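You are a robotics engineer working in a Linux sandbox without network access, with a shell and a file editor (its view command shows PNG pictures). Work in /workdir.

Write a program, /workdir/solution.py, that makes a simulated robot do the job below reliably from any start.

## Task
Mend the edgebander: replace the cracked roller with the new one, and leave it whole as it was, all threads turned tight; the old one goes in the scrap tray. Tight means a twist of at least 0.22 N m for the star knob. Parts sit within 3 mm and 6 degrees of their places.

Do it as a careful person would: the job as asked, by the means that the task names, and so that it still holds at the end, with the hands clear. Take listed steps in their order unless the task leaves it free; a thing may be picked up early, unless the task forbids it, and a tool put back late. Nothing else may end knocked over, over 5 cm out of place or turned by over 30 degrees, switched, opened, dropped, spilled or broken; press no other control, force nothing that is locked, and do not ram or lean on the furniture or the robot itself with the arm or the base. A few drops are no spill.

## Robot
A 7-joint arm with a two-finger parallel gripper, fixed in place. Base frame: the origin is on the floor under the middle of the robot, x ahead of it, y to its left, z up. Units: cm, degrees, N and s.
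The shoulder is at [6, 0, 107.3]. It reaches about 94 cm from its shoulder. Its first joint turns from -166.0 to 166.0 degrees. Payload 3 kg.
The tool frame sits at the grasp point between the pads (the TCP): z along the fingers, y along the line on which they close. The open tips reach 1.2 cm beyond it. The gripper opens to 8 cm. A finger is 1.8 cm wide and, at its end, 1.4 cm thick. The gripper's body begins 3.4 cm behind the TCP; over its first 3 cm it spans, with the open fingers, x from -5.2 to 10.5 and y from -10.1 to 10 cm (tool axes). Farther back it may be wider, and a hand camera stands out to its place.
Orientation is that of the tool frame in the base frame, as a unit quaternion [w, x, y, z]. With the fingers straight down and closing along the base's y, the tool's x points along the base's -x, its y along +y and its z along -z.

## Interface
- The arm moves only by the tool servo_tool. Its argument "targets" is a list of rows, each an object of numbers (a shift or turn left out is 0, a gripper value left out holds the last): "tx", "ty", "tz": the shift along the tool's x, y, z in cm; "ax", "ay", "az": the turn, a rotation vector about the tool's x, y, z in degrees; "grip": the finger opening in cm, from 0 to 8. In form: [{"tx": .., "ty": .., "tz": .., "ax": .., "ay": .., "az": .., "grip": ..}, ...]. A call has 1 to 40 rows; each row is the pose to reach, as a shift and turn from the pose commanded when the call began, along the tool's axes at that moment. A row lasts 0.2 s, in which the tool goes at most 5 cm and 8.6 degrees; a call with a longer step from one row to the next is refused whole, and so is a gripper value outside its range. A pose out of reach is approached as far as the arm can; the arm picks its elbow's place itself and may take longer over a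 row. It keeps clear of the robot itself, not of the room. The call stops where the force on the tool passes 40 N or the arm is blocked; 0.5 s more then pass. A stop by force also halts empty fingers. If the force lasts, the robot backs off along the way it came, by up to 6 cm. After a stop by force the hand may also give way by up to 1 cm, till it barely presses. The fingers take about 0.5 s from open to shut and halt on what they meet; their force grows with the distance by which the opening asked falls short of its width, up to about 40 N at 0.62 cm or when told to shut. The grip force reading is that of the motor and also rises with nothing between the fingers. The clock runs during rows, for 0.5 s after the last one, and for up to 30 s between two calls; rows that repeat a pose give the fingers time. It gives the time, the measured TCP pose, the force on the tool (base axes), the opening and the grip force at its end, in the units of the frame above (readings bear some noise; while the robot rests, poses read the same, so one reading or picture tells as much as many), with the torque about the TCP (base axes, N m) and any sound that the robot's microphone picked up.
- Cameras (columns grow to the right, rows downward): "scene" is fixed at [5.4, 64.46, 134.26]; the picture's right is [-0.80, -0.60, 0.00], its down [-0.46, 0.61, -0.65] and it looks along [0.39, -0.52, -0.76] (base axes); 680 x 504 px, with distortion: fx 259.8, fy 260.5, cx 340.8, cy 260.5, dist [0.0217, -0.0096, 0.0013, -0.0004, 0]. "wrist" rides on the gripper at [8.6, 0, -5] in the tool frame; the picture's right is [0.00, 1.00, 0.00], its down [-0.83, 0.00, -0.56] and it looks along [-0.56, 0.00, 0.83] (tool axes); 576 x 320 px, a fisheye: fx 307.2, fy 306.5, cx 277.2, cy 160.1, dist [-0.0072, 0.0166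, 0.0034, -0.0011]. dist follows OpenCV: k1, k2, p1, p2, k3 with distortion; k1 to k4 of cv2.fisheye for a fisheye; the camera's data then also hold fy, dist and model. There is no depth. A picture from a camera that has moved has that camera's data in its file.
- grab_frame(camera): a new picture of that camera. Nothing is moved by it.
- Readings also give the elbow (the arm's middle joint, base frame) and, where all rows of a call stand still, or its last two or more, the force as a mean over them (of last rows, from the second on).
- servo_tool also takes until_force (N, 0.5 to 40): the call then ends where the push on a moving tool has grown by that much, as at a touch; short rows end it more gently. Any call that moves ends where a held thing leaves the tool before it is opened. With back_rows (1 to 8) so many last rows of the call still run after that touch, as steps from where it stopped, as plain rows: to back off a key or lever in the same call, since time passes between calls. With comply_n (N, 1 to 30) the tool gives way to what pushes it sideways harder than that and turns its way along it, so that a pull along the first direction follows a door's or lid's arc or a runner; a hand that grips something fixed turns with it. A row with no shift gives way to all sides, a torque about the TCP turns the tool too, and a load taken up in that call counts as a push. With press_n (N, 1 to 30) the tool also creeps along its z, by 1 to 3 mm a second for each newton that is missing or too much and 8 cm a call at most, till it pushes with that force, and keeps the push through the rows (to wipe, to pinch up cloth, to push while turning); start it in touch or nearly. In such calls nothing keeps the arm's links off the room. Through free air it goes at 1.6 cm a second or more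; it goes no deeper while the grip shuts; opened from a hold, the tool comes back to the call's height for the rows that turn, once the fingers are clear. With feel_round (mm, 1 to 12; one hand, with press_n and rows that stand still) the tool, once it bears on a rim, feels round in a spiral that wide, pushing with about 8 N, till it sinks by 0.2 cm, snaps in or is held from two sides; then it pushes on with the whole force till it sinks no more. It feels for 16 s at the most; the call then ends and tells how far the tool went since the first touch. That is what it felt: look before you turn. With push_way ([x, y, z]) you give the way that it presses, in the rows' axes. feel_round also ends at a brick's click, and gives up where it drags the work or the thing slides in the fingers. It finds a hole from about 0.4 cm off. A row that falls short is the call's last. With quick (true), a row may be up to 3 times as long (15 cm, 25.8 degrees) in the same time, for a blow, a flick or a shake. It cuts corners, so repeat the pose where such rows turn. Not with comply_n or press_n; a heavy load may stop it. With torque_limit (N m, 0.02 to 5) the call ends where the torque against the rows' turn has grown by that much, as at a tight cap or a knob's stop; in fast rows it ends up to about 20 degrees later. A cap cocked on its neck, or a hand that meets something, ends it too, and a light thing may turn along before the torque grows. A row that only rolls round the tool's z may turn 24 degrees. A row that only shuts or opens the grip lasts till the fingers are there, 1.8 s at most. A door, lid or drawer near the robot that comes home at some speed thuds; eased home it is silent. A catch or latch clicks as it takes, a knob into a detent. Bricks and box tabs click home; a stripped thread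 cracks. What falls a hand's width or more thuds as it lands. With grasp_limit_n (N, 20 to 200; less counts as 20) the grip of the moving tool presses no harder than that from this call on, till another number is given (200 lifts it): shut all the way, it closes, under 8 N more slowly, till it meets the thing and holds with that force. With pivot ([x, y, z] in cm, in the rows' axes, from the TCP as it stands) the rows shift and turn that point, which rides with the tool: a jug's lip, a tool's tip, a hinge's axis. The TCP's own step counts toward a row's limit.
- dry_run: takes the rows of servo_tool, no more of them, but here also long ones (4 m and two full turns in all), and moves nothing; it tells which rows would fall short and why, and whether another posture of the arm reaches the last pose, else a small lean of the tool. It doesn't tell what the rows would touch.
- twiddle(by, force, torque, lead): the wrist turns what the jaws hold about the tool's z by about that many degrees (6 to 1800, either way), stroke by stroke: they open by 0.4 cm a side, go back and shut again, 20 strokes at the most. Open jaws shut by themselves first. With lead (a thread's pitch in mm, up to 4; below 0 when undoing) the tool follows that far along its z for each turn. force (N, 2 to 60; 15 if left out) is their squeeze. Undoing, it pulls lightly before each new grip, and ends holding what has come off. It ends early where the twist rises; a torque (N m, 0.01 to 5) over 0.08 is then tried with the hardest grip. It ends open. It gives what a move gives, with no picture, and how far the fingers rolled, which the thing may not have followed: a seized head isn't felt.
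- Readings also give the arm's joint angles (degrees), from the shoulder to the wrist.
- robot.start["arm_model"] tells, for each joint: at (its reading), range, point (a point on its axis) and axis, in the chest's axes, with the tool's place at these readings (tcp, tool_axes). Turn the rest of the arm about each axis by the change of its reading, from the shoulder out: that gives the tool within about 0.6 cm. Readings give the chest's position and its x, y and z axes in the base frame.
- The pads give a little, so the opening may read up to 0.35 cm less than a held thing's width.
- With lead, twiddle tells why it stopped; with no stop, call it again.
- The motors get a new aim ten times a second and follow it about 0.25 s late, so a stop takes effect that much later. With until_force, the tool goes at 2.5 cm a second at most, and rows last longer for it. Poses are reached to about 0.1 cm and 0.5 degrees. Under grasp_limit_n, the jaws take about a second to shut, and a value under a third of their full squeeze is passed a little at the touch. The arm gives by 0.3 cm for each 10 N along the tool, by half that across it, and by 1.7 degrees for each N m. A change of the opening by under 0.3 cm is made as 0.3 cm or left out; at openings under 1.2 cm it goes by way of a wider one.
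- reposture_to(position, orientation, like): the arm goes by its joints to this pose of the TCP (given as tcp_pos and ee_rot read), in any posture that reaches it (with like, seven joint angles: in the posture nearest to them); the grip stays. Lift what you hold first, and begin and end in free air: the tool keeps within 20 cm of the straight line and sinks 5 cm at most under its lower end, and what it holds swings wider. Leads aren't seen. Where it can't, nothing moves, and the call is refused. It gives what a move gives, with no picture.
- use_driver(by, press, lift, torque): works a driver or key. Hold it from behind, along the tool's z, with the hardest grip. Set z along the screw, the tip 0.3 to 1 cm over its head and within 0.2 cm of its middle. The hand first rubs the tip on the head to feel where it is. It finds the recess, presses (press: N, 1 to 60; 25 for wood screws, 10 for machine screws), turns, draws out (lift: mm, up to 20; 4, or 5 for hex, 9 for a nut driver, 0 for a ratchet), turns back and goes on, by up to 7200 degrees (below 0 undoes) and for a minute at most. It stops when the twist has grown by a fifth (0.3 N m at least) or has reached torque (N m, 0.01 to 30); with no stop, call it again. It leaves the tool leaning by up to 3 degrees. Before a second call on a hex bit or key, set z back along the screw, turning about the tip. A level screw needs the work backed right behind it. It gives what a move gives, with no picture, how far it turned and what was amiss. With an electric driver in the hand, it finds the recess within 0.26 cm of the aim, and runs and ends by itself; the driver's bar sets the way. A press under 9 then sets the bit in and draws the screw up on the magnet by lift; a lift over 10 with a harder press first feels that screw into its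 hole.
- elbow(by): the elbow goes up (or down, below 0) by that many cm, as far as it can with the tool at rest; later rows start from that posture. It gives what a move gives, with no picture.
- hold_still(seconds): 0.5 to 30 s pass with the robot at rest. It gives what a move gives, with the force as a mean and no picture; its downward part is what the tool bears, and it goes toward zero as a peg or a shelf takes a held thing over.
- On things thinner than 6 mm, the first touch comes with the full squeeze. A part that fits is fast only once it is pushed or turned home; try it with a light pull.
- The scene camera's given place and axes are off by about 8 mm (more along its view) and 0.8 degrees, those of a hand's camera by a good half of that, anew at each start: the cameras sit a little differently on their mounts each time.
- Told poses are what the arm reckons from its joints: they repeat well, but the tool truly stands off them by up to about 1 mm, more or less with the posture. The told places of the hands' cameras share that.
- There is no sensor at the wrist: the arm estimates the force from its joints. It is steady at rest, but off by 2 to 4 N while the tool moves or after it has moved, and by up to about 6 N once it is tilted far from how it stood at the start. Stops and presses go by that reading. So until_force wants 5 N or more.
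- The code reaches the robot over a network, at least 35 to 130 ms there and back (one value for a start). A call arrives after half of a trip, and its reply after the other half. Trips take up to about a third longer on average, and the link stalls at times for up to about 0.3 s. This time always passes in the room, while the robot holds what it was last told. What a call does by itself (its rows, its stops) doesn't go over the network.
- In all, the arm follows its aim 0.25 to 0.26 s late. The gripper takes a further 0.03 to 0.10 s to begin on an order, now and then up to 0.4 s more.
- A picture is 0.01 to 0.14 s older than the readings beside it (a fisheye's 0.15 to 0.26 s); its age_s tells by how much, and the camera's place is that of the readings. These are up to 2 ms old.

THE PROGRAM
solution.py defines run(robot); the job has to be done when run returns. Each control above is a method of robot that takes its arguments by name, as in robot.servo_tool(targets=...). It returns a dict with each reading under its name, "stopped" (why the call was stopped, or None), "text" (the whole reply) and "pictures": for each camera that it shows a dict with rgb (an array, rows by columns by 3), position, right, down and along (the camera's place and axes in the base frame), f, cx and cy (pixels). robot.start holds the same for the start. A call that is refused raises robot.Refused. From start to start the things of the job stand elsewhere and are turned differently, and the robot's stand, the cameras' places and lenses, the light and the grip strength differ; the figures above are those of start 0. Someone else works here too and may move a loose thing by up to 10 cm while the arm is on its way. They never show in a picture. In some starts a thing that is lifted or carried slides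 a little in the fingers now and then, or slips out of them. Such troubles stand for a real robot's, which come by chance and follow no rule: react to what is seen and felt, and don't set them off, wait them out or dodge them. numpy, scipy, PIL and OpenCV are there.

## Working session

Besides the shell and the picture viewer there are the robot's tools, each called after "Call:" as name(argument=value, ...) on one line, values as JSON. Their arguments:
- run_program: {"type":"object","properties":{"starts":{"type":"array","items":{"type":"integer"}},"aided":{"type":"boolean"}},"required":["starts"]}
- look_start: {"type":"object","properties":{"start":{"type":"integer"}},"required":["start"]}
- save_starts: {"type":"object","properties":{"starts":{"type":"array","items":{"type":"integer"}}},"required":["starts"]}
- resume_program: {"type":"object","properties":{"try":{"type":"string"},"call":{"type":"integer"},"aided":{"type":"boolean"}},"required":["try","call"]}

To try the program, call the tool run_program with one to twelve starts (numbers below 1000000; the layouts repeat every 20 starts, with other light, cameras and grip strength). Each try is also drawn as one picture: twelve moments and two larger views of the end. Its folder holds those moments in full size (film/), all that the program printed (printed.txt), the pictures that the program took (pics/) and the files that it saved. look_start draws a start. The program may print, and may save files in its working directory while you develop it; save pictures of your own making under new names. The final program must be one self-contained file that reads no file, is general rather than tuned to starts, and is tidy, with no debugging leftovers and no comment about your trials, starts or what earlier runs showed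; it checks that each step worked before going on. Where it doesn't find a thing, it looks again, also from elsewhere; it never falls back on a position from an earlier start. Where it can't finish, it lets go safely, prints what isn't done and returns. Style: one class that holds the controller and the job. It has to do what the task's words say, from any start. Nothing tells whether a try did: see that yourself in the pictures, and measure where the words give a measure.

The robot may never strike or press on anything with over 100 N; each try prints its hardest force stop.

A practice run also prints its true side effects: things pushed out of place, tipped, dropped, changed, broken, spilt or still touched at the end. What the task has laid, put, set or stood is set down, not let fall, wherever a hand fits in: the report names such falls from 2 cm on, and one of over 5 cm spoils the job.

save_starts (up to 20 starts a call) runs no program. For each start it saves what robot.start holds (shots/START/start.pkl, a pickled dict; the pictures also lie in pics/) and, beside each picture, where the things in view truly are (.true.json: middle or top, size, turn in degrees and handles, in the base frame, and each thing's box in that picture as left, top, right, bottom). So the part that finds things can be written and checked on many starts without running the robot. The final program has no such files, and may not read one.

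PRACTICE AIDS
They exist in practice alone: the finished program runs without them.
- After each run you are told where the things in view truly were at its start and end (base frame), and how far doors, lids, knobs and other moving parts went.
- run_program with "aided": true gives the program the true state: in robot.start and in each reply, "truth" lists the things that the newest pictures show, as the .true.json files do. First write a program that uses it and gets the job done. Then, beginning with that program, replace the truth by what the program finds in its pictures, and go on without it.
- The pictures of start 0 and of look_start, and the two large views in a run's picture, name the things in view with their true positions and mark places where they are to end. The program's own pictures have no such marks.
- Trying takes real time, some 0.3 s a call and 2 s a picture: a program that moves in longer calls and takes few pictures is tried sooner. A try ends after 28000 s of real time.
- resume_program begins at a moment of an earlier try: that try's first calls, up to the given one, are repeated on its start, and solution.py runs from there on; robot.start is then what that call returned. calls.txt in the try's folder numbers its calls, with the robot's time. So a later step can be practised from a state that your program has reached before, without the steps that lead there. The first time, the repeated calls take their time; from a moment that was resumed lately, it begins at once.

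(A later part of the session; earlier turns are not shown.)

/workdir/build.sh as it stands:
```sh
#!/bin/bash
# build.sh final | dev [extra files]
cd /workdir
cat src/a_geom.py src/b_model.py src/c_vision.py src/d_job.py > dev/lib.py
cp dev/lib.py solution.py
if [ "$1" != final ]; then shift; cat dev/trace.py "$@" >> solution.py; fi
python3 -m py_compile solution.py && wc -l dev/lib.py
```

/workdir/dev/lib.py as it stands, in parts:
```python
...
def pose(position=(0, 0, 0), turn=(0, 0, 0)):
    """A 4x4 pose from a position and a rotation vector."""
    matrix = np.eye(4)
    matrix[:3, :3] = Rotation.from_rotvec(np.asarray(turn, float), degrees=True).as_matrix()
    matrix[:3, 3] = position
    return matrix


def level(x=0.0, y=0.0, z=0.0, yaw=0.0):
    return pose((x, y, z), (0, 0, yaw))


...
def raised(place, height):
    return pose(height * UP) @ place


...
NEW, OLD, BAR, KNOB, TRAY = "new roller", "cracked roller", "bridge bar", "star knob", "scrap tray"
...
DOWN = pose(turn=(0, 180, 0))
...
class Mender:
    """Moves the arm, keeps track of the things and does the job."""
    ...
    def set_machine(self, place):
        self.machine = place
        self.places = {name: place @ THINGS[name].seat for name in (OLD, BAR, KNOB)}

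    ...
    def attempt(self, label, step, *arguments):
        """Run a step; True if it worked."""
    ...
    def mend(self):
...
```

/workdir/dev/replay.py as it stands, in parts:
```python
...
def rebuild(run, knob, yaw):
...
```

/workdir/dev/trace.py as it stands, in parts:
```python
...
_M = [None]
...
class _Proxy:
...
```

```bash
cd /workdir && cat src/d_job.py
```

```text
# ---------------------------------------------------------------- the controller and the job

class Setback(Exception):
    """A step did not work out; it is begun afresh from what can be seen."""


class OutOfReach(Setback):
    """The arm went as far as it can and fell short."""


class Mender:
    """Moves the arm, keeps track of the things and does the job."""

    def __init__(self, robot):
        self.robot = robot
        self.reading = robot.start
        self.mount = np.eye(4)      # correction of the hand camera's told pose
        self.machine = None
        self.places = {}            # where the things were last seen
        self.held = None            # the name of the thing in the hand
        self.hold = None            # its pose in the tool's frame
        self.failed_grasps = []     # poses of the tool at which a grasp went wrong
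        self.drags = []             # points towards which things have been drawn

    # ------------------------------------------------------------ moving

    @property
    def tool(self):
        turn = Rotation.from_quat(np.roll(self.reading["ee_rot"], -1))
        return pose(self.reading["tcp_pos"], turn.as_rotvec(degrees=True))

    @property
    def held_place(self):
        return self.tool @ self.hold

    def work(self, control, **arguments):
        """Work one of the robot's controls and keep its readings; True if nothing stopped it."""
        self.reading = control(**arguments)
        if self.held and (self.reading["opening"] < 0.45 * width_in(self.held, self.hold)
                          or self.reading["finger_force"] < 2 or "left the tool" in (self.reading["stopped"] or "")):
            name, self.places[self.held] = self.held, self.held_place
            self.open(THINGS[name].width)   # the jaws may have closed on the spindle instead
            raise Setback(f"the {name} slipped out of the fingers")
        return not self.reading["stopped"]

    def rows(self, steps, **options):
        through = self.work(self.robot.servo_tool, targets=as_rows(steps), **options)
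        if through and "out of reach" in self.reading["text"]:
            raise OutOfReach("the arm does not reach")
        return through

    def reaches(self, goal):
        """Whether the arm gets to a pose; which way round the wrist turns is left to `travel`."""
        shift = inverse(self.tool) @ goal
        verdict = self.robot.dry_run(targets=as_rows([[*shift[:3, 3], *turn_of(shift)]]))["text"]
        return self.roll_at(goal)[1] > 15 and ("fall short" not in verdict or "joint 7" in verdict)

    def move(self, goal, speed, **options):
        """Take the tool straight to a pose, eased unless it feels its way; True if it got there."""
        shift = inverse(self.tool) @ goal
        way, turn = shift[:3, 3], turn_of(shift)
        count = int(min(max(np.linalg.norm(way) / speed, np.linalg.norm(turn) / 26) / 0.2 + 1, 39))
        shares = np.append(np.arange(1, count + 1) / count, 1)
        if "until_force" not in options:
            shares = shares ** 2 * (3 - 2 * shares)
        return self.rows(np.outer(shares, [*way, *turn]), **options)

    def go(self, goal, speed=14.0, **options):
        if not self.move(goal, speed, **options):
            raise Setback(f"the hand did not get through ({self.reading['stopped']})")

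    def settle(self, goal):
        """Work off what is left between the tool and a pose that it has nearly reached."""
        for _ in range(3):
            if apart(self.tool, goal) > 0.04 or np.linalg.norm(turn_of(inverse(self.tool) @ goal)) > 0.4:
                self.go(goal, 2.0)

    def feel(self, height, force=6.0, speed=0.75):
        """Creep up or down till something pushes back; True if it did."""
        return not self.move(raised(self.tool, height), speed, until_force=force)

    def open(self, opening):
        self.held = None
        if abs(opening - self.reading["opening"]) > 0.15:
            self.work(self.robot.servo_tool, targets=[{"grip": float(min(opening, 8))}])

    def shut(self, name):
        """Close the jaws on a thing, gently where they are to meet it."""
        width, before = width_in(name, inverse(self.tool) @ self.places[name]), self.reading["opening"]
        steps = np.arange(min(before - 0.35, width + 0.35), width - 0.8, -0.35)
        if not self.work(self.robot.servo_tool, targets=[{"grip": float(grip)} for grip in [*steps, 0]]):
            self.work(self.robot.servo_tool, targets=[{"grip": 0}])
        if abs(self.reading["opening"] - width) > 0.65:
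            self.open(before)
            raise Setback(f"the fingers missed the {name}")

    def roll_at(self, tool):
        """Roughly what the last joint reads with the tool at a pose, and how far that is from its stops."""
        low, high = self.robot.start["arm_model"]["range"][-1]
        off_middle = wrap(azimuth_of(tool) - heading_of(tool) - (low + high) / 2)
        return (low + high) / 2 + off_middle, (high - low) / 2 - abs(off_middle)

    def solids(self, but=None):
        things = [(place, TRAY_WALLS if name == TRAY else THINGS[name].shapes)
                  for name, place in self.places.items() if name != but]
        return [(self.machine, [BENCH, BASE, *FITTINGS]), *things]

    def room(self, tool, opening, but=None):
        return clearance(tool, PALM + fingers(opening), self.solids(but))

    def among_parts(self, tool):
        return self.machine is not None and tool[2, 3] < self.machine[2, 3] + OVERHEAD - 0.5

    def lifted_clear(self, tool):
        """A pose, raised as far as the hand and what it holds need to pass over everything."""
        if self.machine is None:
            return tool
        if not self.held:
            tool = raised(tool, max(self.machine[2, 3] + OVERHEAD - tool[2, 3], 0))
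        while self.room(tool, self.reading["opening"]) < 1.0 or (
                self.held and clearance(tool @ self.hold, THINGS[self.held].shapes, self.solids()) < 1.5):
            tool = raised(tool, 0.4)
        return tool

    def travel(self, goal, opening=None):
        """Go up, across and down to a pose, turning the wrist the way that it can go."""
        start, speed = self.tool, 7.0 if self.held else 14.0
        rough = azimuth_of(goal) - azimuth_of(start) - self.roll_at(goal)[0] + self.reading["joint angles"][-1]
        swing = rough + wrap(heading_of(goal) - heading_of(start) - rough)
        way, lean = goal[:3, 3] - start[:3, 3], turn_of(inverse(spun(start, swing)) @ goal)

        def on_route(share):
            tool = pose(share * way) @ spun(start, share * swing) @ pose(turn=share * lean)
            return raised(tool, height - tool[2, 3])

        height = max(start[2, 3], goal[2, 3])
        effort = np.linalg.norm(way[:2]) + (abs(swing) + np.linalg.norm(lean)) / 10
        for share in np.linspace(0, 1, int(effort / 1.5) + 2):
            height = self.lifted_clear(on_route(share))[2, 3]
        if height > start[2, 3] + 0.15:
            self.go(on_route(0), speed / 2, **({"until_force": 15} if self.held or self.among_parts(start) else {}))
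        if opening is not None:
            self.open(opening)
        beyond = self.machine is not None and np.any((inverse(self.machine) @ goal)[:2, 3] > FREE_UP_TO + 2)
        guard = {"until_force": 10} if beyond else {}
        if effort > 0.3:
            for share in np.linspace(0, 1, int(abs(swing) / (150 if np.linalg.norm(lean) < 5 else 45)) + 2)[1:]:
                self.go(on_route(share), speed, **guard)
        if goal[2, 3] < height - 0.15:
            self.go(goal, speed / 2, **({"until_force": 10} if self.among_parts(goal) else {}))

    # ------------------------------------------------------------ seeing

    def look(self, camera="wrist"):
        picture = self.robot.grab_frame(camera=camera)["pictures"][camera]
        view = make_view(picture)
        if camera == "wrist":
            view.hand = [(self.tool, fingers(self.reading["opening"]))]
            view.camera = view.camera @ self.mount
        if self.machine is not None:
            view.coil = cv2.dilate(cover(view, [(self.machine, COIL)]).astype(np.uint8), np.ones((5, 5)))
        return view

    def look_from(self, x, y, z, yaw=0.0):
        """A picture with the hand at a place in the machine's frame, or as near to it as it may go."""
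        with suppress(OutOfReach):
            self.travel(self.machine @ level(*np.minimum((x, y), FREE_UP_TO), z, yaw) @ DOWN, 8.0)
        return self.look()

    def look_over(self, place, aside=0.0):
        x, y, z = (inverse(self.machine) @ place)[:3, 3]
        return self.look_from(x, y + aside, max(z + 8, OVERHEAD))

    def screens(self, place, but=None):
        """All that may hide a thing from the camera, in the thing's own frame."""
        held = [(self.held_place, THINGS[self.held].shapes)] if self.held else []
        return [(inverse(place) @ where, shapes) for where, shapes in self.solids(but) + held]

    def machine_outlines(self, *names):
        """The outlines of the plate and of the named parts in their seats."""
        return [(np.eye(4), [PLATE], "bright", self.screens(self.machine))] + [
            (THINGS[name].seat, THINGS[name].shapes, THINGS[name].colour, self.screens(self.machine, name))
            for name in names]

    def set_machine(self, place):
        self.machine = place
        self.places = {name: place @ THINGS[name].seat for name in (OLD, BAR, KNOB)}

    def sight_machine(self):
        """Get the hand camera over the machine, looking around for it if need be."""
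        plate_z = USUAL_BENCH_HEIGHT - BENCH_Z
        home = pose(self.robot.start["tcp_pos"]) @ DOWN
        for azimuth in (0, 35, -35, 70, -70):
            self.machine = None
            self.travel(level(yaw=azimuth) @ home, 8.0)
            for camera in ("scene", "wrist"):
                score, place = spot_machine(self.look(camera), plate_z)
                if score > 0.55:
                    self.travel(place @ level(-3, 0, 25) @ DOWN)
                    view = self.look()
                    score, place = spot_machine(view, plate_z)
                if score > 0.55:
                    self.set_machine(place)
                    place, _, match = fit_outlines([view], place, self.machine_outlines(BAR),
                                                   [2, 2, 0.5, 0, 0, 5], (20, 12, 6, 3))
                    if match > 0.35:
                        return self.set_machine(place)
        raise Setback("the edgebander is nowhere to be seen")

    def survey(self):
        """Measure the machine's pose and the hand camera's mount together, the height by a touch."""
        self.mount = np.eye(4)
        self.sight_machine()
        views = [self.look_from(*place) for place in SURVEY_POSES]
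        outlines = self.machine_outlines(BAR, KNOB)
        place, _, match = fit_outlines(views, self.machine, outlines, [1, 1, 2, 0, 0, 3], (20, 14, 8, 4),
                                       mount_freedom=[0.4, 0.4, 0, 0.6, 0.6, 0.6])
        if match < 0.5:
            raise Setback("the edgebander does not look as it should")
        touch = THINGS[KNOB].seat[2, 3] + THINGS[KNOB].half + TIP
        self.go(place @ level(z=touch + 3.6) @ DOWN)
        self.open(0)
        if not any(self.feel(-4, speed=0.55) for _ in range(2)):
            raise Setback("the fingers did not feel the star knob")
        place[2, 3] = self.tool[2, 3] - touch
        self.go(raised(self.tool, 2))
        place, self.mount, match = fit_outlines(views, place, outlines, [1, 1, 0, 0, 0, 3], (20, 14, 8, 4, 3, 2.5),
                                                mount_freedom=[0.4, 0.4, 0.6, 0.6, 0.6, 0.6])
        if match < 0.5:
            raise Setback("the edgebander does not look as it should")
        self.set_machine(place)

    def spindle_lift(self, name, place):
        """How far above its seat a part sits on the spindle; None if it is not on the spindle."""
        if name == TRAY:
            return None
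        shift = (inverse(self.machine) @ place)[:3, 3] - THINGS[name].seat[:3, 3]
        return shift[2] if np.linalg.norm(shift[:2]) < 0.6 and shift[2] > -0.6 else None

    def in_tray(self, point):
        return TRAY in self.places and bool(np.all(np.abs(carry(inverse(self.places[TRAY]), point)[:2]) < TRAY_INSIDE))

    def guess(self, name, view):
        """Likely poses of a loose thing in a view, best first."""
        def on_plate(point):
            return distance_to([(self.machine, [BASE])], np.append(point[:2], z - 1)) < 0

        def perched(point):
            return distance_to([(self.machine, [PERCH])], point) < 0

        def on_bench(point):
            ours = distance_to([(self.machine, [WORKPLACE])], point) < 0
            return ours and not on_plate(point) and (name == TRAY or not self.in_tray(point))

        z = self.machine[2, 3]
        supports = [(z + BENCH_Z, on_bench)]
        if name != TRAY:
            supports += [(z, on_plate), (z + PERCH.zs[0], perched),
                         (z + BENCH_Z + THINGS[TRAY].half + TRAY_FLOOR, self.in_tray)]
        hidden = cover(view, view.hand) | (view.coil > 0)
        return [place for overlap, place in guesses(view, THINGS[name], supports, hidden) if overlap > 0.45]

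    def measure(self, name, views, start, freedom=None):
        """Fit a thing to views, by default as it rests; gives how well it matches and its pose."""
        thing = THINGS[name]
        if freedom is None:
            yaw = 0 if thing.period == 0 and lean_of(name, start) < 5 else 10
            freedom = [1, 1, 0.03, 0, 0, yaw] if self.spindle_lift(name, start) is None else [0.04, 0.1, 0.4, 0, 0, yaw]
        outline = (np.eye(4), thing.shapes, thing.colour, self.screens(start, name))
        axes = level(yaw=heading_of(self.tool))
        place, _, match = fit_outlines(views, start, [outline], freedom, (14, 8, 4, 3), axes)
        return match, place

    def possible(self, name, place):
        """Whether a thing can be at a place: not in the middle of something else."""
        on_spindle = self.spindle_lift(name, place) is not None
        return name == TRAY or on_spindle or distance_to(self.solids(name), place[:3, 3]) > 0.1

    def recognise(self, name, views, rough):
        """Find a thing in near views, lying, leaning or on the spindle, and note its pose; True if it is there."""
        def astray(place):
            return apart(place, rough) > 5

        def rank(fit):
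            return 0.2 * astray(fit[1]) - fit[0]

        thing = THINGS[name]
        starts = [rough] + [place for view in views for place in sorted(self.guess(name, view), key=astray)[:6]]
        if name != TRAY:
            starts += [self.machine @ thing.seat @ level(z=lift, yaw=yaw)
                       for lift in np.arange(0, entry_of(name) + 0.4, 0.6)
                       for yaw in ((0, 20, 40) if name == KNOB else (0,))]
        fits = sorted((self.measure(name, views, start) for start in starts), key=rank)
< truncated lines 294-379 >
...the hand room: its worth, the tool in the thing's frame, the opening."""
        best = (-np.inf, None, None)
        for cost, tool in sorted(self.grasps(name, place), key=lambda grasp: grasp[0]):
            width = width_in(name, inverse(tool) @ place)
            for spare in (2.0, 1.0):
                if 0.5 - cost > best[0]:
                    room = min(self.room(raised(tool, 0.3), width + gap, name) for gap in (spare, 0))
                    worth = min(room, 0.5) - cost - (2 - spare) / 10
                    if room > 0.2 and worth > best[0] and self.reaches(tool):
                        best = (worth, inverse(place) @ tool, width + spare)
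        return best

    def draw_clear(self, name):
        """Draw a thing that the fingers cannot get round towards the open, with their shut tips on its top."""
        shapes, place, solids = THINGS[name].shapes, self.places[name], self.solids(name)
        heights = carry(place, rim_points(shapes))[:, 2]
        foot, top = (np.append(place[:2, 3], z) for z in (heights.min(), heights.max()))

        def promise(shift):
            free = min(clearance(raised(pose(share * shift) @ place, 0.4), shapes, solids) for share in (0.5, 1))
            borne = distance_to(solids, foot + 1.3 * shift) < 0.4
            worth = self.plan_grasp(name, pose(shift) @ place)[0] if free > 0.1 else -np.inf
            repeats = sum(np.linalg.norm(foot + shift - aim) < 0.8 for aim in self.drags)
            return max(worth, -6) + 5 * min(free, 0.2) + 2 * borne - 2 * repeats - shift @ self.machine[:3, 0] / 10

        def suits(shift, tool):
            return all(self.room(pose(share * shift) @ tool, 0, name) > 0.2 for share in (0, 1)) and self.reaches(tool)

        front = yaw_of(self.machine)
        shifts = [level(yaw=front + turn)[:3, 0] * way for turn in range(0, 360, 45) for way in (1.8, 3.5)]
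        ends = [(-2.8, 0), (2.8, 0), *product((-3.5, 3.5), (-1.1, 1.1))] if name == BAR else []
        spots = [top + place[:3, :2] @ offset for offset in [(0, 0), *ends]]
        tools = [level(*spot, front + turn) @ pitched(pitch) @ DOWN @ level(z=-TIP)
                 for spot in spots for pitch in (0, 15, -15, 30, 45) for turn in (0, 30, -30, 60, -60, 90, -90)]
        ways = product(sorted(shifts, key=promise, reverse=True)[:4], tools)
        shift, tool = next((way for way in ways if suits(*way)), (None, None))
        if tool is None:
            raise Setback(f"the fingers have no room at the {name}")
        self.drags.append(foot + shift)
        self.travel(raised(tool, 1.5), 0.0)
        if self.feel(-3):
            self.move(pose(shift) @ self.tool, 1.5, press_n=8, push_way=(-self.tool[2, :3]).tolist())
        self.go(raised(self.tool, 3), 5)

    def turn_knob(self, by, torque):
        """Turn the knob on its thread with the fingers around it; gives the robot's report."""
        if self.held:
            self.places[KNOB], self.held = self.held_place, None
        self.shut(KNOB)
        self.work(self.robot.twiddle, by=by, lead=float(np.sign(by) * THREAD_PITCH_MM), torque=torque)
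        return self.reading["text"]

    def take_knob(self):
        """Grip the knob again after turning it."""
        self.shut(KNOB)
        self.held = KNOB
        del self.places[KNOB]

    def knob_is_fast(self):
        """Try the gripped knob with a light pull; if it is loose, it comes along."""
        gripped = self.tool
        fast = self.feel(0.7, 7)
        if fast:
            self.go(gripped, 1.0)
        return fast

    def grip(self, name, grasp, opening):
        """Go down to a thing, looking at it on the way, and close the jaws on it."""
        loose = self.spindle_lift(name, self.places[name]) is None
        self.failed_grasps.append(self.places[name] @ grasp)
        self.travel(raised(self.places[name] @ grasp, 5.5), opening)
        for height, speed in ((2.5, 2.5), (0, 1.5)):
            if not self.still_there(name, self.look(), 0.4) and loose:
                raise Setback(f"the {name} is no longer where it was")
            self.go(raised(self.places[name] @ grasp, height), speed, until_force=8)
        self.settle(self.places[name] @ grasp)
        self.shut(name)
        self.failed_grasps.pop()
        self.held, self.hold = name, inverse(self.tool) @ self.places.pop(name)
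        self.hold[1, 3] = 0
        if name != KNOB and tilt_of(DOWN @ self.hold) > 90:
            self.hold = self.hold @ pose(turn=(180, 0, 0))

    def pick(self, name):
        """Find a thing, take it, unscrew it if need be and lift it free."""
        lift = self.spindle_lift(name, self.find(name))
        _, grasp, opening = self.plan_grasp(name, self.places[name])
        if grasp is None:
            self.draw_clear(name)
            raise Setback(f"the {name} lay too close to something")
        self.grip(name, grasp, opening)
        if name == KNOB and lift is not None and (lift < 0.3 or self.knob_is_fast()):
            if not any("come off" in self.turn_knob(-1080, UNDOING_NM) for _ in range(6)):
                raise Setback("the star knob does not come off")
            self.take_knob()
        way = 1.0 if lift is None else entry_of(name) + 1.0 - self.spindle_height()
        if not self.move(raised(self.tool, way), 2.5, until_force=15):
            self.release()
            raise Setback(f"the {name} is stuck")

    def spindle_height(self):
        """How far the held part is above its seat."""
        return self.held_place[2, 3] - self.machine[2, 3] - THINGS[self.held].seat[2, 3]

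    def pick_square(self, name):
        """Pick a part so that it hangs square in the upright hand, standing it up first if need be."""
        for _ in range(5):
            self.pick(name)
            upright = lean_of(name, DOWN @ self.hold) < 3 and abs(self.hold[0, 3]) < 1
            if upright or (name == OLD and axial(self.hold)):
                return
            self.park()
        raise Setback(f"the {name} does not stand up")

    def release(self):
        """Open the jaws a little and draw back upwards."""
        self.places[self.held] = self.held_place
        self.open(self.reading["opening"] + 1.2)
        self.go(raised(self.tool, 3), 5)

    def set_down(self, place):
        """Lower the held thing onto its place, let go of it and draw back."""
        name = self.held
        self.travel(raised(place, 1.5) @ inverse(self.hold))
        if not self.feel(-2.3):
            raise Setback(f"the {name} found nothing to stand on")
        self.release()
        self.places[name][2, 3] = place[2, 3]

    def set_down_here(self):
        if any(self.feel(-6, speed=1.0) for _ in range(4)):
            self.release()

    def park(self):
        """Set the held thing down on the plate, as upright as it goes, where it and the hand have most room."""
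        thing, solids = THINGS[self.held], self.solids()
        axis = DOWN[:3, :3] @ self.hold[:3, 1 if axial(self.hold) else 2]
        upright = wrap(-np.degrees(np.arctan2(axis[0], axis[2])) - 10, 360 if self.held == KNOB else 180) + 10
        pitches = {float(np.clip(upright, -limit, limit)) for limit in (15, 30, 40, 50)}
        rolls = (-25, 25) if axial(self.hold) else (0,)     # a bar on its edge is set down leaning, to tip flat
        choices = []
        for pitch, roll in product(pitches, rolls):
            for yaw in (0, 20, -20) if abs(pitch) < 20 else (0, 45, -45, 90, -90, 135):
                turned = level(yaw=yaw_of(self.machine) + yaw) @ pose(turn=(roll, 0, 0))
                turned = turned @ pitched(pitch) @ DOWN @ self.hold
                turned[:3, 3] = 0
                lean = lean_of(self.held, turned)
                foot = thing.half if lean < 8 else -carry(turned, rim_points(thing.shapes))[:, 2].min()
                for x, y in PARKING:
                    place = pose(carry(self.machine, (x, y, foot))) @ turned
                    tool = place @ inverse(self.hold)
                    gap = min(self.room(raised(tool, 0.3), width_in(self.held, self.hold) + 1.4),
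                              clearance(raised(place, 0.5), thing.shapes, solids))
                    alone = min(apart(place, other) for other in [self.machine, *self.places.values()])
                    to_rear = max(-tool[:3, 2] @ self.machine[:3, 0], 0)
                    worth = 10 * min(gap, 0.45) + min(alone, 9) / 10 - lean / 20 - abs(yaw) / 200 - 3 * to_rear
                    choices.append((worth, place))
        for _, place in sorted(choices, key=lambda choice: -choice[0]):
            if self.reaches(raised(place, -0.8) @ inverse(self.hold)):
                return self.set_down(place)
        raise Setback(f"there is no place for the {self.held}")

    def facing(self, place):
        """A place for the held thing, turned as its shape allows to bring the camera to the machine's front."""
        turn = wrap(yaw_of(self.machine) - heading_of(place @ inverse(self.hold)))
        return spun(place, turn - (wrap(turn, 180) if self.held == BAR else 0))

    def feel_round(self):
        self.rows(np.zeros((2, 6)), press_n=10, feel_round=4)

    def thread_onto_spindle(self):
        """Bring the held part over the spindle, aim by a picture of both and get the stud into its hole."""
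        entry = entry_of(self.held)
        seat = self.facing(self.machine @ THINGS[self.held].seat)
        self.travel(raised(seat, entry + 1.7) @ inverse(self.hold))
        view = self.look()
        self.measure_hold(view)
        machine, _, match = fit_outlines([view], self.machine, self.machine_outlines(),
                                         [0.1, 0.1, 0, 0, 0, 0], (6, 4, 3))
        if match > 0.4:
            seat = machine @ inverse(self.machine) @ seat
        self.settle(raised(seat, entry + 0.6) @ inverse(self.hold))
        if self.feel(-1.4, 7, 0.5) and self.spindle_height() > entry - 0.15:
            self.feel_round()

    # ------------------------------------------------------------ the steps

    def take_off(self, name):
        """Take a part off the spindle and park it on the plate."""
        if name == BAR and self.plan_grasp(BAR, self.find(BAR))[1] is None:
            self.scrap_old_roller()     # a bar that has fallen beside the roller has more room without it
        self.pick(name)
        self.park()
        if self.spindle_lift(name, self.find(name)) is not None:
            raise Setback(f"the {name} is still on the spindle")

    def scrap_old_roller(self):
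        """Set the cracked roller down in the tray, unless it is seen to be there."""
        for _ in range(3):
            self.find(TRAY)
            if self.in_tray(self.find(OLD)[:3, 3]) and self.places[OLD][2, 3] < self.places[TRAY][2, 3] + 1.7:
                return
            self.pick_square(OLD)
            middle = raised(self.places[TRAY], TRAY_FLOOR + THINGS[OLD].half)
            place = self.facing(middle @ DOWN @ pose(turn=turn_of(self.hold)))
            short_of_it = pose(10 * unit((self.held_place - place)[:3, 3] * (1, 1, 0))) @ raised(place, 3.6)
            self.travel(self.lifted_clear(short_of_it @ inverse(self.hold)))
            self.travel(raised(place, 3.6) @ inverse(self.hold))
            if not self.still_there(TRAY, self.look(), 0.25):
                raise Setback("the scrap tray is no longer where it was")
            self.set_down(place)
        raise Setback("the cracked roller is not in the scrap tray")

    def seated(self, name):
        """Look whether a part is in its seat."""
        lift = self.spindle_lift(name, self.find(name))
        return lift is not None and abs(lift) < 0.3

    def fit(self, name):
        """Slide the roller or the bar down the spindle till it bears, unless it is seen to be there."""
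        if self.seated(name):
            return
        self.pick_square(name)
        self.thread_onto_spindle()
        for _ in range(5):
            before = self.spindle_height()
            self.feel(-before - 0.3, 8, 1.0)
            if self.spindle_height() < 0.7:
                break
            if before - self.spindle_height() < 0.15:
                self.feel_round()
        else:
            raise Setback(f"the {name} does not go down the spindle")
        self.release()
        if not self.seated(name):
            raise Setback(f"the {name} is not in its seat")

    def fasten_knob(self):
        """Start the knob on its thread, try it with a pull and turn it tight."""
        self.pick_square(KNOB)
        self.thread_onto_spindle()
        self.turn_knob(360, TIGHT_NM)
        self.take_knob()
        if not self.knob_is_fast():
            raise Setback("the star knob has not caught the thread")
        tight = any("rose to the torque" in self.turn_knob(1080, TIGHT_NM) for _ in range(5))
        self.places[KNOB] = self.machine @ THINGS[KNOB].seat
        if not (self.seated(KNOB) and tight):
            raise Setback("the star knob is not tight in its seat")

    def attempt(self, label, step, *arguments):
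        """Run a step; True if it worked."""
        try:
            step(*arguments)
        except (Setback, self.robot.Refused, ValueError) as trouble:
            print(f"Setback in the step '{label}': {trouble}.")
            return False
        return True

    def draw_back(self):
        """Take the empty hand up, with the jaws wider if they catch on something."""
        clear = self.lifted_clear(raised(self.tool, 2))
        if not self.move(clear, 2.5, until_force=15):
            self.open(self.reading["opening"] + 1.5)
            self.go(clear, 2.5, until_force=15)

    def let_go(self):
        """Set down what is held, on the plate or else where it is, and take the empty hand up."""
        for way_out in (self.park, self.set_down_here, self.release):
            if self.held:
                self.attempt("let go", way_out)
        self.attempt("draw back", self.draw_back)

    def mend(self):
        steps = [("find the edgebander", self.survey),
                 ("find the new roller", self.find, NEW),
                 ("find the scrap tray", self.find, TRAY),
                 ("take off the star knob", self.take_off, KNOB),
                 ("take off the bridge bar", self.take_off, BAR),
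                 ("put the cracked roller in the scrap tray", self.scrap_old_roller),
                 ("fit the new roller", self.fit, NEW),
                 ("fit the bridge bar", self.fit, BAR),
                 ("screw the star knob tight", self.fasten_knob),
                 ("see that the cracked roller is still in the tray", self.scrap_old_roller)]
        for index, step in enumerate(steps):
            for _ in range(ATTEMPTS):
                if self.attempt(*step):
                    break
                self.let_go()
            else:
                print("Not done: " + "; ".join(label for label, *_ in steps[index:]) + ".")
                return
        self.let_go()
        print("The edgebander is mended.")


def run(robot):
    Mender(robot).mend()
```

```bash
cd /workdir && sed -n 292,382p src/d_job.py
```

```text
                       for yaw in ((0, 20, 40) if name == KNOB else (0,))]
        fits = sorted((self.measure(name, views, start) for start in starts), key=rank)
        if rank(fits[0]) > -0.75 and name != TRAY:
            leaning = [self.measure(name, views, place, [1, 1, 1, 15, 15, 15]) for _, place in fits[:4]]
            fits += [(match - 0.15, place) for match, place in leaning]
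        enough = 0.4 if name in (TRAY, BAR) else 0.55
        fits = [(match, place) for match, place in fits if match > enough and self.possible(name, place)]
        if fits:
            self.places[name] = min(fits, key=rank)[1]
        return bool(fits)

    def still_there(self, name, view, enough):
        """Measure a thing where it is thought to be; True if it has not moved."""
        match, place = self.measure(name, [view], self.places[name])
        there = match > enough and apart(place, self.places[name]) < 0.6
        if there:
            self.places[name] = place
        return there

    def inspect(self, name, rough):
        """Look from two sides at a place where a thing may be; True if it is there or close by."""
        for _ in range(3):
            if not self.recognise(name, [self.look_over(rough, aside) for aside in (-4, 4)], rough):
                return False
            if apart(rough, self.places[name]) < 5:
                return True
            rough = self.places[name]
        return False

    def find(self, name):
        """Look for a thing where it was last, then from the lookouts; gives its pose."""
        if name in self.places:
            if self.still_there(name, self.look_over(self.places[name]), 0.5 if name == TRAY else 0.75):
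                return self.places[name]
            if self.inspect(name, self.places.pop(name)):
                return self.places[name]
        tried = []
        for lookout in LOOKOUTS:
            for rough in self.guess(name, self.look_from(*lookout))[:3] + self.guess(name, self.look("scene"))[:2]:
                if all(apart(rough, other) > 3 for other in tried):
                    tried.append(rough)
                    if self.inspect(name, rough):
                        return self.places[name]
        self.places.pop(name, None)
        raise Setback(f"the {name} is nowhere to be seen")

    def measure_hold(self, view):
        """See how the held thing sits in the fingers; it mostly slides along them."""
        thing = THINGS[self.held]
        place, _, match = fit_outlines([view], self.held_place, [(np.eye(4), thing.shapes, thing.colour, [])],
                                       [0.02, 0.1, 0.4, 0, 0, 2 if thing.period else 0], (24, 14, 8, 4, 3), self.tool)
        if match < 0.45:
            raise Setback(f"the {self.held} sits askew in the fingers")
        self.hold = inverse(self.tool) @ place

    # ------------------------------------------------------------ handling

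    def grasps(self, name, place):
        """Ways to take a thing with the jaws closing level, as (cost, pose of the tool)."""
        thing, axis, front = THINGS[name], place[:3, 2], yaw_of(self.machine)
        lying = name != BAR and abs(axis[2]) < 0.99
        if name == BAR:
            yaws = [(yaw_of(place) + turn, 0) for turn in (0, 180)]
        elif lying:
            turns = (0, 90, 180, 270) if name == OLD and abs(axis[2]) < 0.3 else (0, 180)
            yaws = [(np.degrees(np.arctan2(axis[1], axis[0])) + turn, 0) for turn in turns]
        elif name == KNOB:
            yaws = [(yaw_of(place) + turn, 0.0 if turn % 60 else 0.25) for turn in range(0, 360, 30)]
            yaws += [(front + turn, 1.0) for turn in range(0, 360, 90)]
        else:
            yaws = [(front + turn, 0) for turn in range(0, 360, 15)]
        offsets = (0, -2, 2, -3.2, 3.2, -4, 4) if name == BAR else (0,)
        for (yaw, cost), pitch, offset in product(yaws, (0, -15, 15, -30, 30, 40, 50), offsets):
            tool = level(*carry(place, (offset, 0, 0)), yaw) @ pitched(pitch) @ DOWN
            if axial(inverse(tool) @ place):
                tool[2, 3] += 1.9
            elif lying:
                tool[:3, 3] += 0.3 * UP + axis * (0.25 if name == KNOB else -1.4 * tool[:3, 2] @ axis)
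            else:
                tool[2, 3] += thing.grip * axis[2] ** 2 - 0.7 * abs(place[2, 1]) + min(abs(pitch), 30) / 120
            askew = lean_of(name, inverse(tool @ DOWN) @ place) + 8 * abs(offset)
            to_rear = max(-tool[:3, 2] @ self.machine[:3, 0], 0)
            failures = sum(apart(tool, other) < 1 and np.linalg.norm(turn_of(inverse(other) @ tool)) < 10
                           for other in self.failed_grasps)
            yield cost + abs(wrap(yaw - front)) / 300 + askew / 30 + 0.3 * (askew > 3) + to_rear + failures, tool

    def plan_grasp(self, name, place):
        """The grasp that suits best and leaves the hand room: its worth, the tool in the thing's frame, the opening."""
        best = (-np.inf, None, None)
        for cost, tool in sorted(self.grasps(name, place), key=lambda grasp: grasp[0]):
            width = width_in(name, inverse(tool) @ place)
```

```bash
cd /workdir && cat src/b_model.py && cat dev/trace.py && cat dev/tight.py && cat dev/replay.py && ls; ls -d */ | head -30
```

```text
# ---------------------------------------------------------------- the things of the job

# The machine's frame: origin on the plate's top at the spindle, x towards the rear post.
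USUAL_BENCH_HEIGHT = 74.0
BENCH_Z = -2.4
STUD_TOP = 6.8
THREAD_PITCH_MM = 1.25
TIGHT_NM = 0.45     # twice the least that counts as tight
UNDOING_NM = 1.0
BENCH = box((-60, 60), (-100, 100), (BENCH_Z - 9, BENCH_Z))
BASE = box((-8.6, 8.4), (-12.0, 18.0), (BENCH_Z, -0.02))
PLATE = box((-8.3, 8.1), (-11.7, 17.7), (-0.01, 0.0))
COIL = [cylinder((5.5, 12.3), 4.4, (0.5, 2.9)), cylinder((5.5, 12.3), 5.1, (0.0, 0.5))]
FITTINGS = COIL + [
    cylinder((5.5, 12.3), 0.7, (0.0, 3.6)),                                                 # coil's axle
    box((-1.3, 1.1), (-14.2, 20.2), (BENCH_Z, -1.4)),                                       # lugs
    box((-2.0, -1.6), (5.0, 18.0), (0.0, 2.6)), box((-2.0, 0.3), (5.0, 18.0), (0.0, 0.6)),  # fences
    box((-2.0, -1.6), (-12.0, -5.0), (0.0, 2.6)), box((-2.0, 0.3), (-12.0, -5.0), (0.0, 0.6)),
    cylinder((5.0, 0.0), 0.9, (0.0, 4.7)), cylinder((5.0, 0.0), 0.4, (4.7, 6.2)),           # rear post
    cylinder((0.0, 0.0), 0.6, (0.0, 4.7)), cylinder((0.0, 0.0), 0.4, (4.7, STUD_TOP)),      # spindle
]
PERCH = box((-2.5, 10.0), (5.0, 18.0), (2.6, 9.0))      # what falls here may stay up on the coil and the fence
TRAY_FLOOR = -1.0
TRAY_INSIDE = (6.1, 4.6)
TRAY_WALLS = [box((-6.5, 6.5), (-5.0, 5.0), (-1.4, TRAY_FLOOR)),
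              box((-6.5, -6.1), (-5.0, 5.0), (-1.4, 1.4)), box((6.1, 6.5), (-5.0, 5.0), (-1.4, 1.4)),
              box((-6.5, 6.5), (-5.0, -4.6), (-1.4, 1.4)), box((-6.5, 6.5), (4.6, 5.0), (-1.4, 1.4))]

# Per thing: `rests` are its ways of lying (turn from upright, height of its middle, period of
# its yaw), `period` is its symmetry about its own z, `half` half its height, `grip` the TCP's
# height over its middle, `width` what the jaws close on and `seat` its place on the machine.
NEW, OLD, BAR, KNOB, TRAY = "new roller", "cracked roller", "bridge bar", "star knob", "scrap tray"
ROLLER = dict(shapes=[cylinder((0, 0), 2.1, (-1.87, 1.87)), cylinder((0, 0), 1.87, (-2.1, 2.1))],
              rests=[((0, 0, 0), 2.1, 0), ((0, 90, 0), 2.1, 180)], period=0, half=2.1,
              grip=1.45, width=4.2, seat=level(0, 0, 2.5))
THINGS = {
    NEW: SimpleNamespace(colour="orange", **ROLLER),
    OLD: SimpleNamespace(colour="brown", **ROLLER),
    BAR: SimpleNamespace(
        colour="yellow", shapes=[box((-4.1, 4.1), (-1.6, 1.6), (-0.5, 0.5))],
        rests=[((0, 0, 0), 0.5, 180), ((40, 0, 0), 1.4, 360), ((90, 0, 0), 1.6, 180)],
        period=180, half=0.5, grip=0.9, width=3.2, seat=level(2.5, 0, 5.2)),
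    KNOB: SimpleNamespace(
        colour="black", shapes=[cylinder((0, 0), 1.8, (-0.26, 0.95), lobe=0.34), cylinder((0, 0), 1.0, (-1.15, -0.26))],
        rests=[((0, 0, 0), 1.15, 60), ((0, 180, 0), 1.15, 60), ((0, 90, 0), 1.56, 360), ((0, 58, 0), 1.46, 360)],
        period=60, half=1.15, grip=0.85, width=3.4, seat=level(0, 0, 6.85)),
    TRAY: SimpleNamespace(
        colour="red", shapes=[box((-6.5, 6.5), (-5.0, 5.0), (-1.4, 1.4), radius=1.0)],
        rests=[((0, 0, 0), 1.4, 180)], period=180, half=1.4),
}

TIP = 1.2
DOWN = pose(turn=(0, 180, 0))
PALM = [box((-3.4, 3.4), (-10.3, 10.3), (-12.0, -3.3)), box((-5.2, -3.4), (-4.0, 4.0), (-12.0, -3.3)),
        box((3.4, 10.7), (-2.5, 2.5), (-9.0, -3.2))]

ATTEMPTS = 8
OVERHEAD = 11.0     # the TCP's height over the plate at which the empty hand passes over all parts
FREE_UP_TO = np.array([11.0, 43.0])                 # beyond this x and y stand the leaflet and the wall
WORKPLACE = box((-25, 23), (-16.5, 54), (-9, 9))    # what lies outside belongs to other jobs

# Places of the hand (x, y, z, yaw) in the machine's frame, and free places on its plate.
SURVEY_POSES = [(0, 0, 20, 0), (-1, 6, 13, 0), (0, 0, 13, 75), (-1, -6, 13, 0), (0, 0, 13, -75), (0, 0, 12, 0)]
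LOOKOUTS = [(-10, 22, 24, 0), (-10, -4, 24, 0), (-6, 38, 24, 0), (2, 12, 24, 60), (2, 6, 24, -60), (-20, 10, 26, 0)]
PARKING = [(-6.2, y) for y in (-9.5, -7, -4, 0, 4, 8, 12, 15)]


def fingers(opening):
    """The two fingers in the tool's frame."""
    inner = opening / 2
    return [box((-half, half), sorted((side * inner, side * (inner + thick))), zs)
            for side in (-1, 1)
            for half, thick, zs in ((0.9, 1.45, (-0.3, TIP)), (1.05, 2.0, (-1.6, -0.3)), (1.1, 2.7, (-3.4, -1.6)))]


def heading_of(tool):
    """The way that the hand camera faces, from the line on which the jaws close."""
    return float(np.degrees(np.arctan2(-tool[0, 1], tool[1, 1])))


def lean_of(name, place):
    """How far a thing is from upright; all but the knob are the same either way up."""
    return tilt_of(place) if name == KNOB else abs(wrap(tilt_of(place), 180))


def axial(hold):
    """Whether the jaws close along the bore of a part that has this pose in the tool's frame."""
    return abs(hold[1, 2]) > 0.9


def width_in(name, hold):
    return 2 * THINGS[name].half if axial(hold) else THINGS[name].width


def entry_of(name):
    """How far above its seat a part is when its underside is level with the stud's top."""
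    return STUD_TOP + THINGS[name].half - THINGS[name].seat[2, 3]




# ================= development only: logging =================
import pickle as _pk, functools as _ft, time as _time
_LOG = open('log.txt', 'w')
_M = [None]
_TN = {'roller': NEW, 'cracked roller': OLD, 'bridge bar': BAR, 'star knob': KNOB}
def _log(*a):
    print(*a, file=_LOG, flush=True)
def _pl(P):
    m = _M[0]
    if m is not None and m.machine is not None: P = inverse(m.machine) @ P
    return '(%.2f %.2f %.2f y%.1f t%.1f)' % (*P[:3, 3], yaw_of(P), tilt_of(P))
def _fmt(x):
    if isinstance(x, np.ndarray) and x.shape == (4, 4): return _pl(x)
    if isinstance(x, SimpleNamespace): return 'view'
    if isinstance(x, (float, np.floating)): return '%.2f' % x
    if isinstance(x, (list, tuple)): return '[' + ' '.join(map(_fmt, x[:6])) + ']'
    return str(x)
def _hp(H):
    return '(%.2f %.2f %.2f | %.1f %.1f %.1f)' % (*H[:3, 3], *turn_of(H @ DOWN))
class _Proxy:
    def __init__(s, robot):
        s._r = robot; s.start = robot.start; s.Refused = robot.Refused; s.n = 0; s.truth = {}; s.calls = 0
    def __getattr__(s, name):
        f = getattr(s._r, name)
        def g(**k):
            s.calls += 1
            try: o = f(**k)
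            except s.Refused as e:
                _log('      REFUSED', name, e); raise
            m = _M[0]
            if name == 'dry_run':
                s.calls += 0
                if 'every row' not in o['text']: _log('      dry', o['text'][:120])
            elif name == 'grab_frame':
                s.n += 1; pic = o['pictures'][k['camera']]
                _pk.dump(dict(pic=pic, tcp=m.reading['tcp_pos'], rot=m.reading['ee_rot'], opening=m.reading['opening'], truth=o.get('truth'),
                              machine=m.machine, mount=m.mount, places=dict(m.places), held=m.held, hold=m.hold), open('p%03d.pkl' % s.n, 'wb'))
                out = ''
                for t in o.get('truth') or []:
                    if t['name'] in _TN:
                        key = (t['centre'], t['yaw'], t['tilt'])
                        if s.truth.get(t['name']) != key:
                            s.truth[t['name']] = key
                            c = np.array(t['centre'], float)
                            if m.held == _TN[t['name']]:
                                out += ' TRUE-HELD %s %s t%s' % (t['name'], carry(inverse(m.tool), c).round(2), t['tilt'])
                            elif m.machine is not None:
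                                out += ' TRUE %s %s y%.0f t%s' % (t['name'], carry(inverse(m.machine), c).round(2), wrap(t['yaw'] + 90 - yaw_of(m.machine)), t['tilt'])
                            else: out += ' TRUE %s %s' % (t['name'], key)
                _log('      #%d pic %d %s%s' % (s.calls, s.n, k['camera'], out))
            else:
                q = o['ee_rot']; T = pose(o['tcp_pos'], Rotation.from_quat(np.roll(q, -1)).as_rotvec(degrees=True))
                opts = {a: b for a, b in k.items() if a != 'targets'}
                extra = [l for l in o['text'].split('chest axes')[-1].split('\n')[1:] if l.strip() and not l.startswith(('stopped', 'joints allow', 'truth', 'stops so far'))]
                _log('      #%d %s t%.0f %s %s o%.2f F%s Tz%.2f q7 %.0f %s %s' % (s.calls, name[:5], o['time_s'], opts or '', _pl(T @ DOWN), o['opening'], o['ft_force'], o['ft_torque'][2], o['joint angles'][-1],
                     'STOP ' + o['stopped'][:110] if o['stopped'] else '', ' | '.join(extra)[:400]))
            return o
        return g
def _trace(name, post=None):
    f = getattr(Mender, name)
    @_ft.wraps(f)
    def g(self, *a, **k):
        _M[0] = self
        if post is None: _log('%s %s' % (name, _fmt(a)))
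        try: r = f(self, *a, **k)
        except Setback as e:
            if not getattr(e, 'seen', 0): _log('SETBACK in', name, ':', e); e.seen = 1
            raise
        if post: 
            line = post(self, a, r)
            if line: _log('   %s %s' % (name, line))
        return r
    setattr(Mender, name, g)
for _n in 'mend survey take_off scrap_old_roller fit fasten_knob find inspect draw_clear pick park set_down thread_onto_spindle let_go'.split():
    if hasattr(Mender, _n): _trace(_n)
_trace('set_machine', lambda s, a, r: '%s %.2f mount %s %s' % (s.machine[:3, 3].round(2), yaw_of(s.machine), s.mount[:3, 3].round(2), turn_of(s.mount).round(2)))
_trace('measure', lambda s, a, r: '%s %.2f %s' % (a[0], r[0], _pl(r[1])) if r[0] > 0.3 or len(a[1]) == 1 else None)
_trace('recognise', lambda s, a, r: '%s %s' % (a[0], _pl(s.places[a[0]]) if r else 'NO'))
_trace('measure_hold', lambda s, a, r: '%s' % (_hp(s.hold),))
_trace('plan_grasp', lambda s, a, r: None if a[1] is not s.places.get(a[0]) else 'none' if r[1] is None else '%s' % _fmt([a[1] @ r[1] @ DOWN, r[2]]))
_fo = fit_outlines
def fit_outlines(views, place, outlines, *a, **k):
    r = _fo(views, place, outlines, *a, **k)
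    if outlines[0][2] == 'bright': _log('   machine fit %.2f %s' % (r[2], _pl(r[0])))
    return r
def run(robot):
    t = _time.process_time()
    m = Mender(_Proxy(robot)); _M[0] = m
    m.mend()
    _log('cpu %.0f s' % (_time.process_time() - t))

def run(robot):
    m = Mender(robot)
    def truth():
        return [t for t in robot.grab_frame(camera="wrist")["truth"] if t["name"] == "star knob"][0]
    def step(by):
        m.rows([[0, 0, 0, 0, 0, by / 2], [0, 0, 0, 0, 0, by], [0, 0, 0, 0, 0, by]])
        if "sound" in m.reading["text"] or "crack" in m.reading["text"] or m.reading["stopped"]: print(m.reading["text"].split("chest axes")[1][50:250])
        return m.reading["ft_torque"][2]
    xy, yaw = min([((31.5, 37.2), 45), ((49.2, 33.7), 45), ((63.6, -11.0), 0), ((38.6, 37.2), 45), ((45.7, 37.2), 45)],
                  key=lambda c: np.linalg.norm(carry(level(*c[0], 0, c[1]), (0.5, 40, 0))[:2] - robot.start["tcp_pos"][:2]))
    m.set_machine(level(*xy, 76.43, yaw))
    m.find(KNOB); t0 = truth(); print(t0)
    P = m.places[KNOB]
    tool = level(*P[:3, 3], wrap(yaw_of(P) + 30 - yaw - 15, 60) + yaw + 15) @ DOWN
    m.travel(raised(spun(tool, 40), 5.5), 5.4)
    base = [step(2) for _ in range(20)]
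    print("free air mean %.2f sd %.2f" % (np.mean(base), np.std(base)))
    m.grip(KNOB, inverse(P) @ raised(tool, 0.85), 5.4); m.held = None
    h0 = heading_of(m.tool); print("opening", m.reading["opening"], "knob", truth()["yaw"])
    curve = []
    for i in range(40):
        tz = step(2); curve.append((h0 - heading_of(m.tool), tz))
        if i % 10 == 9: print("knob turned", t0["yaw"] - truth()["yaw"], "hand %.1f" % curve[-1][0])
        if tz > 2.2: break
    print(" ".join("%.0f:%.2f" % c for c in curve))
    a, tz = np.array(curve[1:20]).T; print("fit", np.polyfit(a, tz - np.mean(base), 1).round(4))
    m.open(5.4); m.go(raised(m.tool, 5), 5)
"views from a clean run's pics/"
from util import *
import json
from util import _R
def pic_of(run, name):
    j=json.load(open(f'/workdir/runs/{run}/pics/{name}.json')); j['rgb']=cv2.imread(f'/workdir/runs/{run}/pics/{name}.png')[:,:,::-1].copy(); return j
def wrist_views(run):
    return sorted(f.split('/')[-1][:-4] for f in glob.glob(f'/workdir/runs/{run}/pics/*_wrist.png'))
def rebuild(run, knob, yaw):
    "Mender with machine and mount refitted from the survey's pictures"
    m=Mender(_R()); names=wrist_views(run)
    p0=pic_of(run,names[0]); cam0=make_view(p0).camera
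    j=json.load(open(f'/workdir/runs/{run}/pics/{names[0]}.json'))
    told=np.eye(4); told[:3,:3]=Rotation.from_matrix(np.array([[0,1,0],[-.83,0,-.56],[-.56,0,.83]]).T).as_matrix(); told[:3,3]=(8.6,0,-5)
    def view(n, opening=8):
        p=pic_of(run,n); v=make_view(p); v.raw=p['rgb']
        if v.fisheye:
            v.tool=v.camera@inverse(told); v.hand=[(v.tool,fingers(opening))]; v.camera=v.camera@m.mount
            q=Rotation.from_matrix(v.tool[:3,:3]).as_quat(); m.reading=dict(m.reading,tcp_pos=v.tool[:3,3],ee_rot=np.roll(q,1),opening=opening)
        return v
    m.set_machine(level(knob[0],knob[1],76.43,yaw))
    vs=[view(n) for n in names[2:8]]
    place,m.mount,match=fit_outlines(vs,m.machine,m.machine_outlines(BAR,KNOB),[1,1,0,0,0,3],(20,14,8,4,3,2.5),mount_freedom=[.4,.4,.6,.6,.6,.6])
    m.set_machine(place); print('machine',place[:3,3].round(2),round(match,2),m.mount[:3,3].round(2))
    return m,view
__pycache__
build.sh
dev
pics
runs
shots
solution.py
src
start0
__pycache__/
dev/
pics/
runs/
shots/
src/
start0/
```

```bash
cd /workdir && cat runs/070_start275/printed.txt | head -30; sed -n 140,175p runs/070_start275/calls.txt | cut -c1-170; cd dev && python3 -c "
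from replay import *
m,view=rebuild('070_start275',(42.1,40.7),45)
print(repr(m.machine.round(5))); print(repr(m.mount.round(5)))
"
```

```text
Setback in the step 'put the cracked roller in the scrap tray': the cracked roller slipped out of the fingers.
Setback in the step 'put the cracked roller in the scrap tray': the cracked roller slipped out of the fingers.
Setback in the step 'put the cracked roller in the scrap tray': the cracked roller is nowhere to be seen.
Setback in the step 'put the cracked roller in the scrap tray': the cracked roller is nowhere to be seen.
Setback in the step 'put the cracked roller in the scrap tray': the cracked roller is nowhere to be seen.
Setback in the step 'put the cracked roller in the scrap tray': the cracked roller is nowhere to be seen.
Setback in the step 'put the cracked roller in the scrap tray': the cracked roller is nowhere to be seen.
Setback in the step 'put the cracked roller in the scrap tray': the cracked roller is nowhere to be seen.
Not done: put the cracked roller in the scrap tray; fit the new roller; fit the bridge bar; screw the star knob tight; see that the cracked roller is still in the tray.
140 374.0 s dry_run
141 374.1 s dry_run
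142 375.1 s servo_tool
143 378.3 s servo_tool
144 379.8 s servo_tool
145 379.9 s grab_frame
146 382.1 s servo_tool
147 382.2 s grab_frame
148 384.9 s servo_tool
149 385.8 s servo_tool
150 386.8 s servo_tool
151 387.7 s servo_tool
152 389.5 s servo_tool
153 390.6 s servo_tool
154 390.8 s dry_run
155 393.2 s servo_tool
156 395.4 s servo_tool
157 396.4 s servo_tool
158 398.5 s servo_tool
159 399.5 s servo_tool
160 401.5 s servo_tool
161 402.5 s servo_tool
162 402.5 s grab_frame
163 404.1 s servo_tool
164 406.1 s servo_tool
165 406.1 s grab_frame
166 407.4 s servo_tool
167 407.5 s grab_frame
168 408.9 s servo_tool
169 409.0 s grab_frame
170 413.8 s servo_tool
171 415.2 s servo_tool
172 415.2 s grab_frame
173 416.8 s servo_tool
174 416.9 s grab_frame
175 422.3 s servo_tool
machine [42.   40.73 76.43] 0.92 [ 0.37 -0.15 -0.28]
array([[ 0.70655, -0.70767,  0.     , 42.00035],
       [ 0.70767,  0.70655,  0.     , 40.73398],
       [ 0.     ,  0.     ,  1.     , 76.43   ],
       [ 0.     ,  0.     ,  0.     ,  1.     ]])
array([[ 1.     , -0.00128, -0.00125,  0.36519],
       [ 0.0013 ,  0.99991,  0.01314, -0.15483],
       [ 0.00124, -0.01314,  0.99991, -0.27637],
       [ 0.     ,  0.     ,  0.     ,  1.     ]])
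```

```bash
cd /workdir && cat dev/t12.py; cat > dev/res275.py <<'EOF'

def run(robot):
    m = Mender(_Proxy(robot)); _M[0] = m
    m.set_machine(level(42.00, 40.734, 76.43, 45.05))
    m.mount = pose((0.365, -0.155, -0.276), (-0.753, -0.071, 0.074))
    m.places = {}
    slip = raised(m.tool @ DOWN, -3.5)
    for n in (KNOB, BAR, NEW, TRAY):
        m.attempt("pre", m.find, n)
    m.places[OLD] = slip
    m.survey = lambda: None
    m.take_off = lambda name: None
    m.mend()
EOF
./build.sh dev dev/res275.py
```

```text
from replay import *
m,view0=rebuild('070_start275',(42.1,40.7),45)
def view(n):
    v=view0(n+'_wrist'); v.coil=cv2.dilate(cover(v,[(m.machine,COIL)]).astype(np.uint8),np.ones((5,5))); return v
m.places={}
for n in wrist_views('070_start275')[38:75]:
    v=view(n[:3]); g=[pl(m,g) for g in m.guess(OLD,v)[:3] if apart(g,m.machine@level(0.4,9.6,4.5))<4]
    if g: print(n[:3],pl(m,v.tool@DOWN),g)
vs=[view(n) for n in ('191','193')]
for rough in (level(0.06,10.14,4.7,-25)@pose(turn=(0,90,0)),level(0.06,10.11,4.7),level(-3,13,8)):
    ok=m.recognise(OLD,vs,m.machine@rough); print(ok, pl(m,m.places[OLD]) if ok else '')
    if ok: P=m.places.pop(OLD); print('  ',[round(m.measure(OLD,[v],P)[0],2) for v in vs],m.plan_grasp(OLD,P)[0])
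1200 dev/lib.py
```

Call:
resume_program(try="070_start275", call=161)

```text
start 275: the program ran to its end; ended at 840 s after 190 calls; force stops 0; side effects: none; picture: runs/071_start275/film.png
truly, at the start (base frame, cm): roller middle [13.6, 53.7, 76.1], turned 152.0 degrees; bridge bar middle [43.9, 42.5, 81.6], turned -45.0 degrees; star knob middle [42.1, 40.7, 83.2], turned -45.0 degrees; cracked roller middle [42.1, 40.7, 78.9], turned -45.0 degrees; scrap top [25.4, 60.8, 74.4], turned 10.0 degrees
truly, at the end (base frame, cm): roller middle [42.1, 40.7, 78.9], turned 150.0 degrees; bridge bar middle [43.9, 42.5, 81.6], turned -45.0 degrees; star knob middle [42.1, 40.7, 83.2], turned 134.0 degrees; cracked roller middle [25.4, 60.9, 76.5], turned 39.0 degrees; scrap top [25.4, 60.8, 74.4], turned 10.0 degrees; scrap tray middle [25.4, 60.8, 75.4], turned 10.0 degrees; edgebander leaflet middle [50.3, 72.0, 87.3], turned -29.0 degrees
The edgebander is mended.
```

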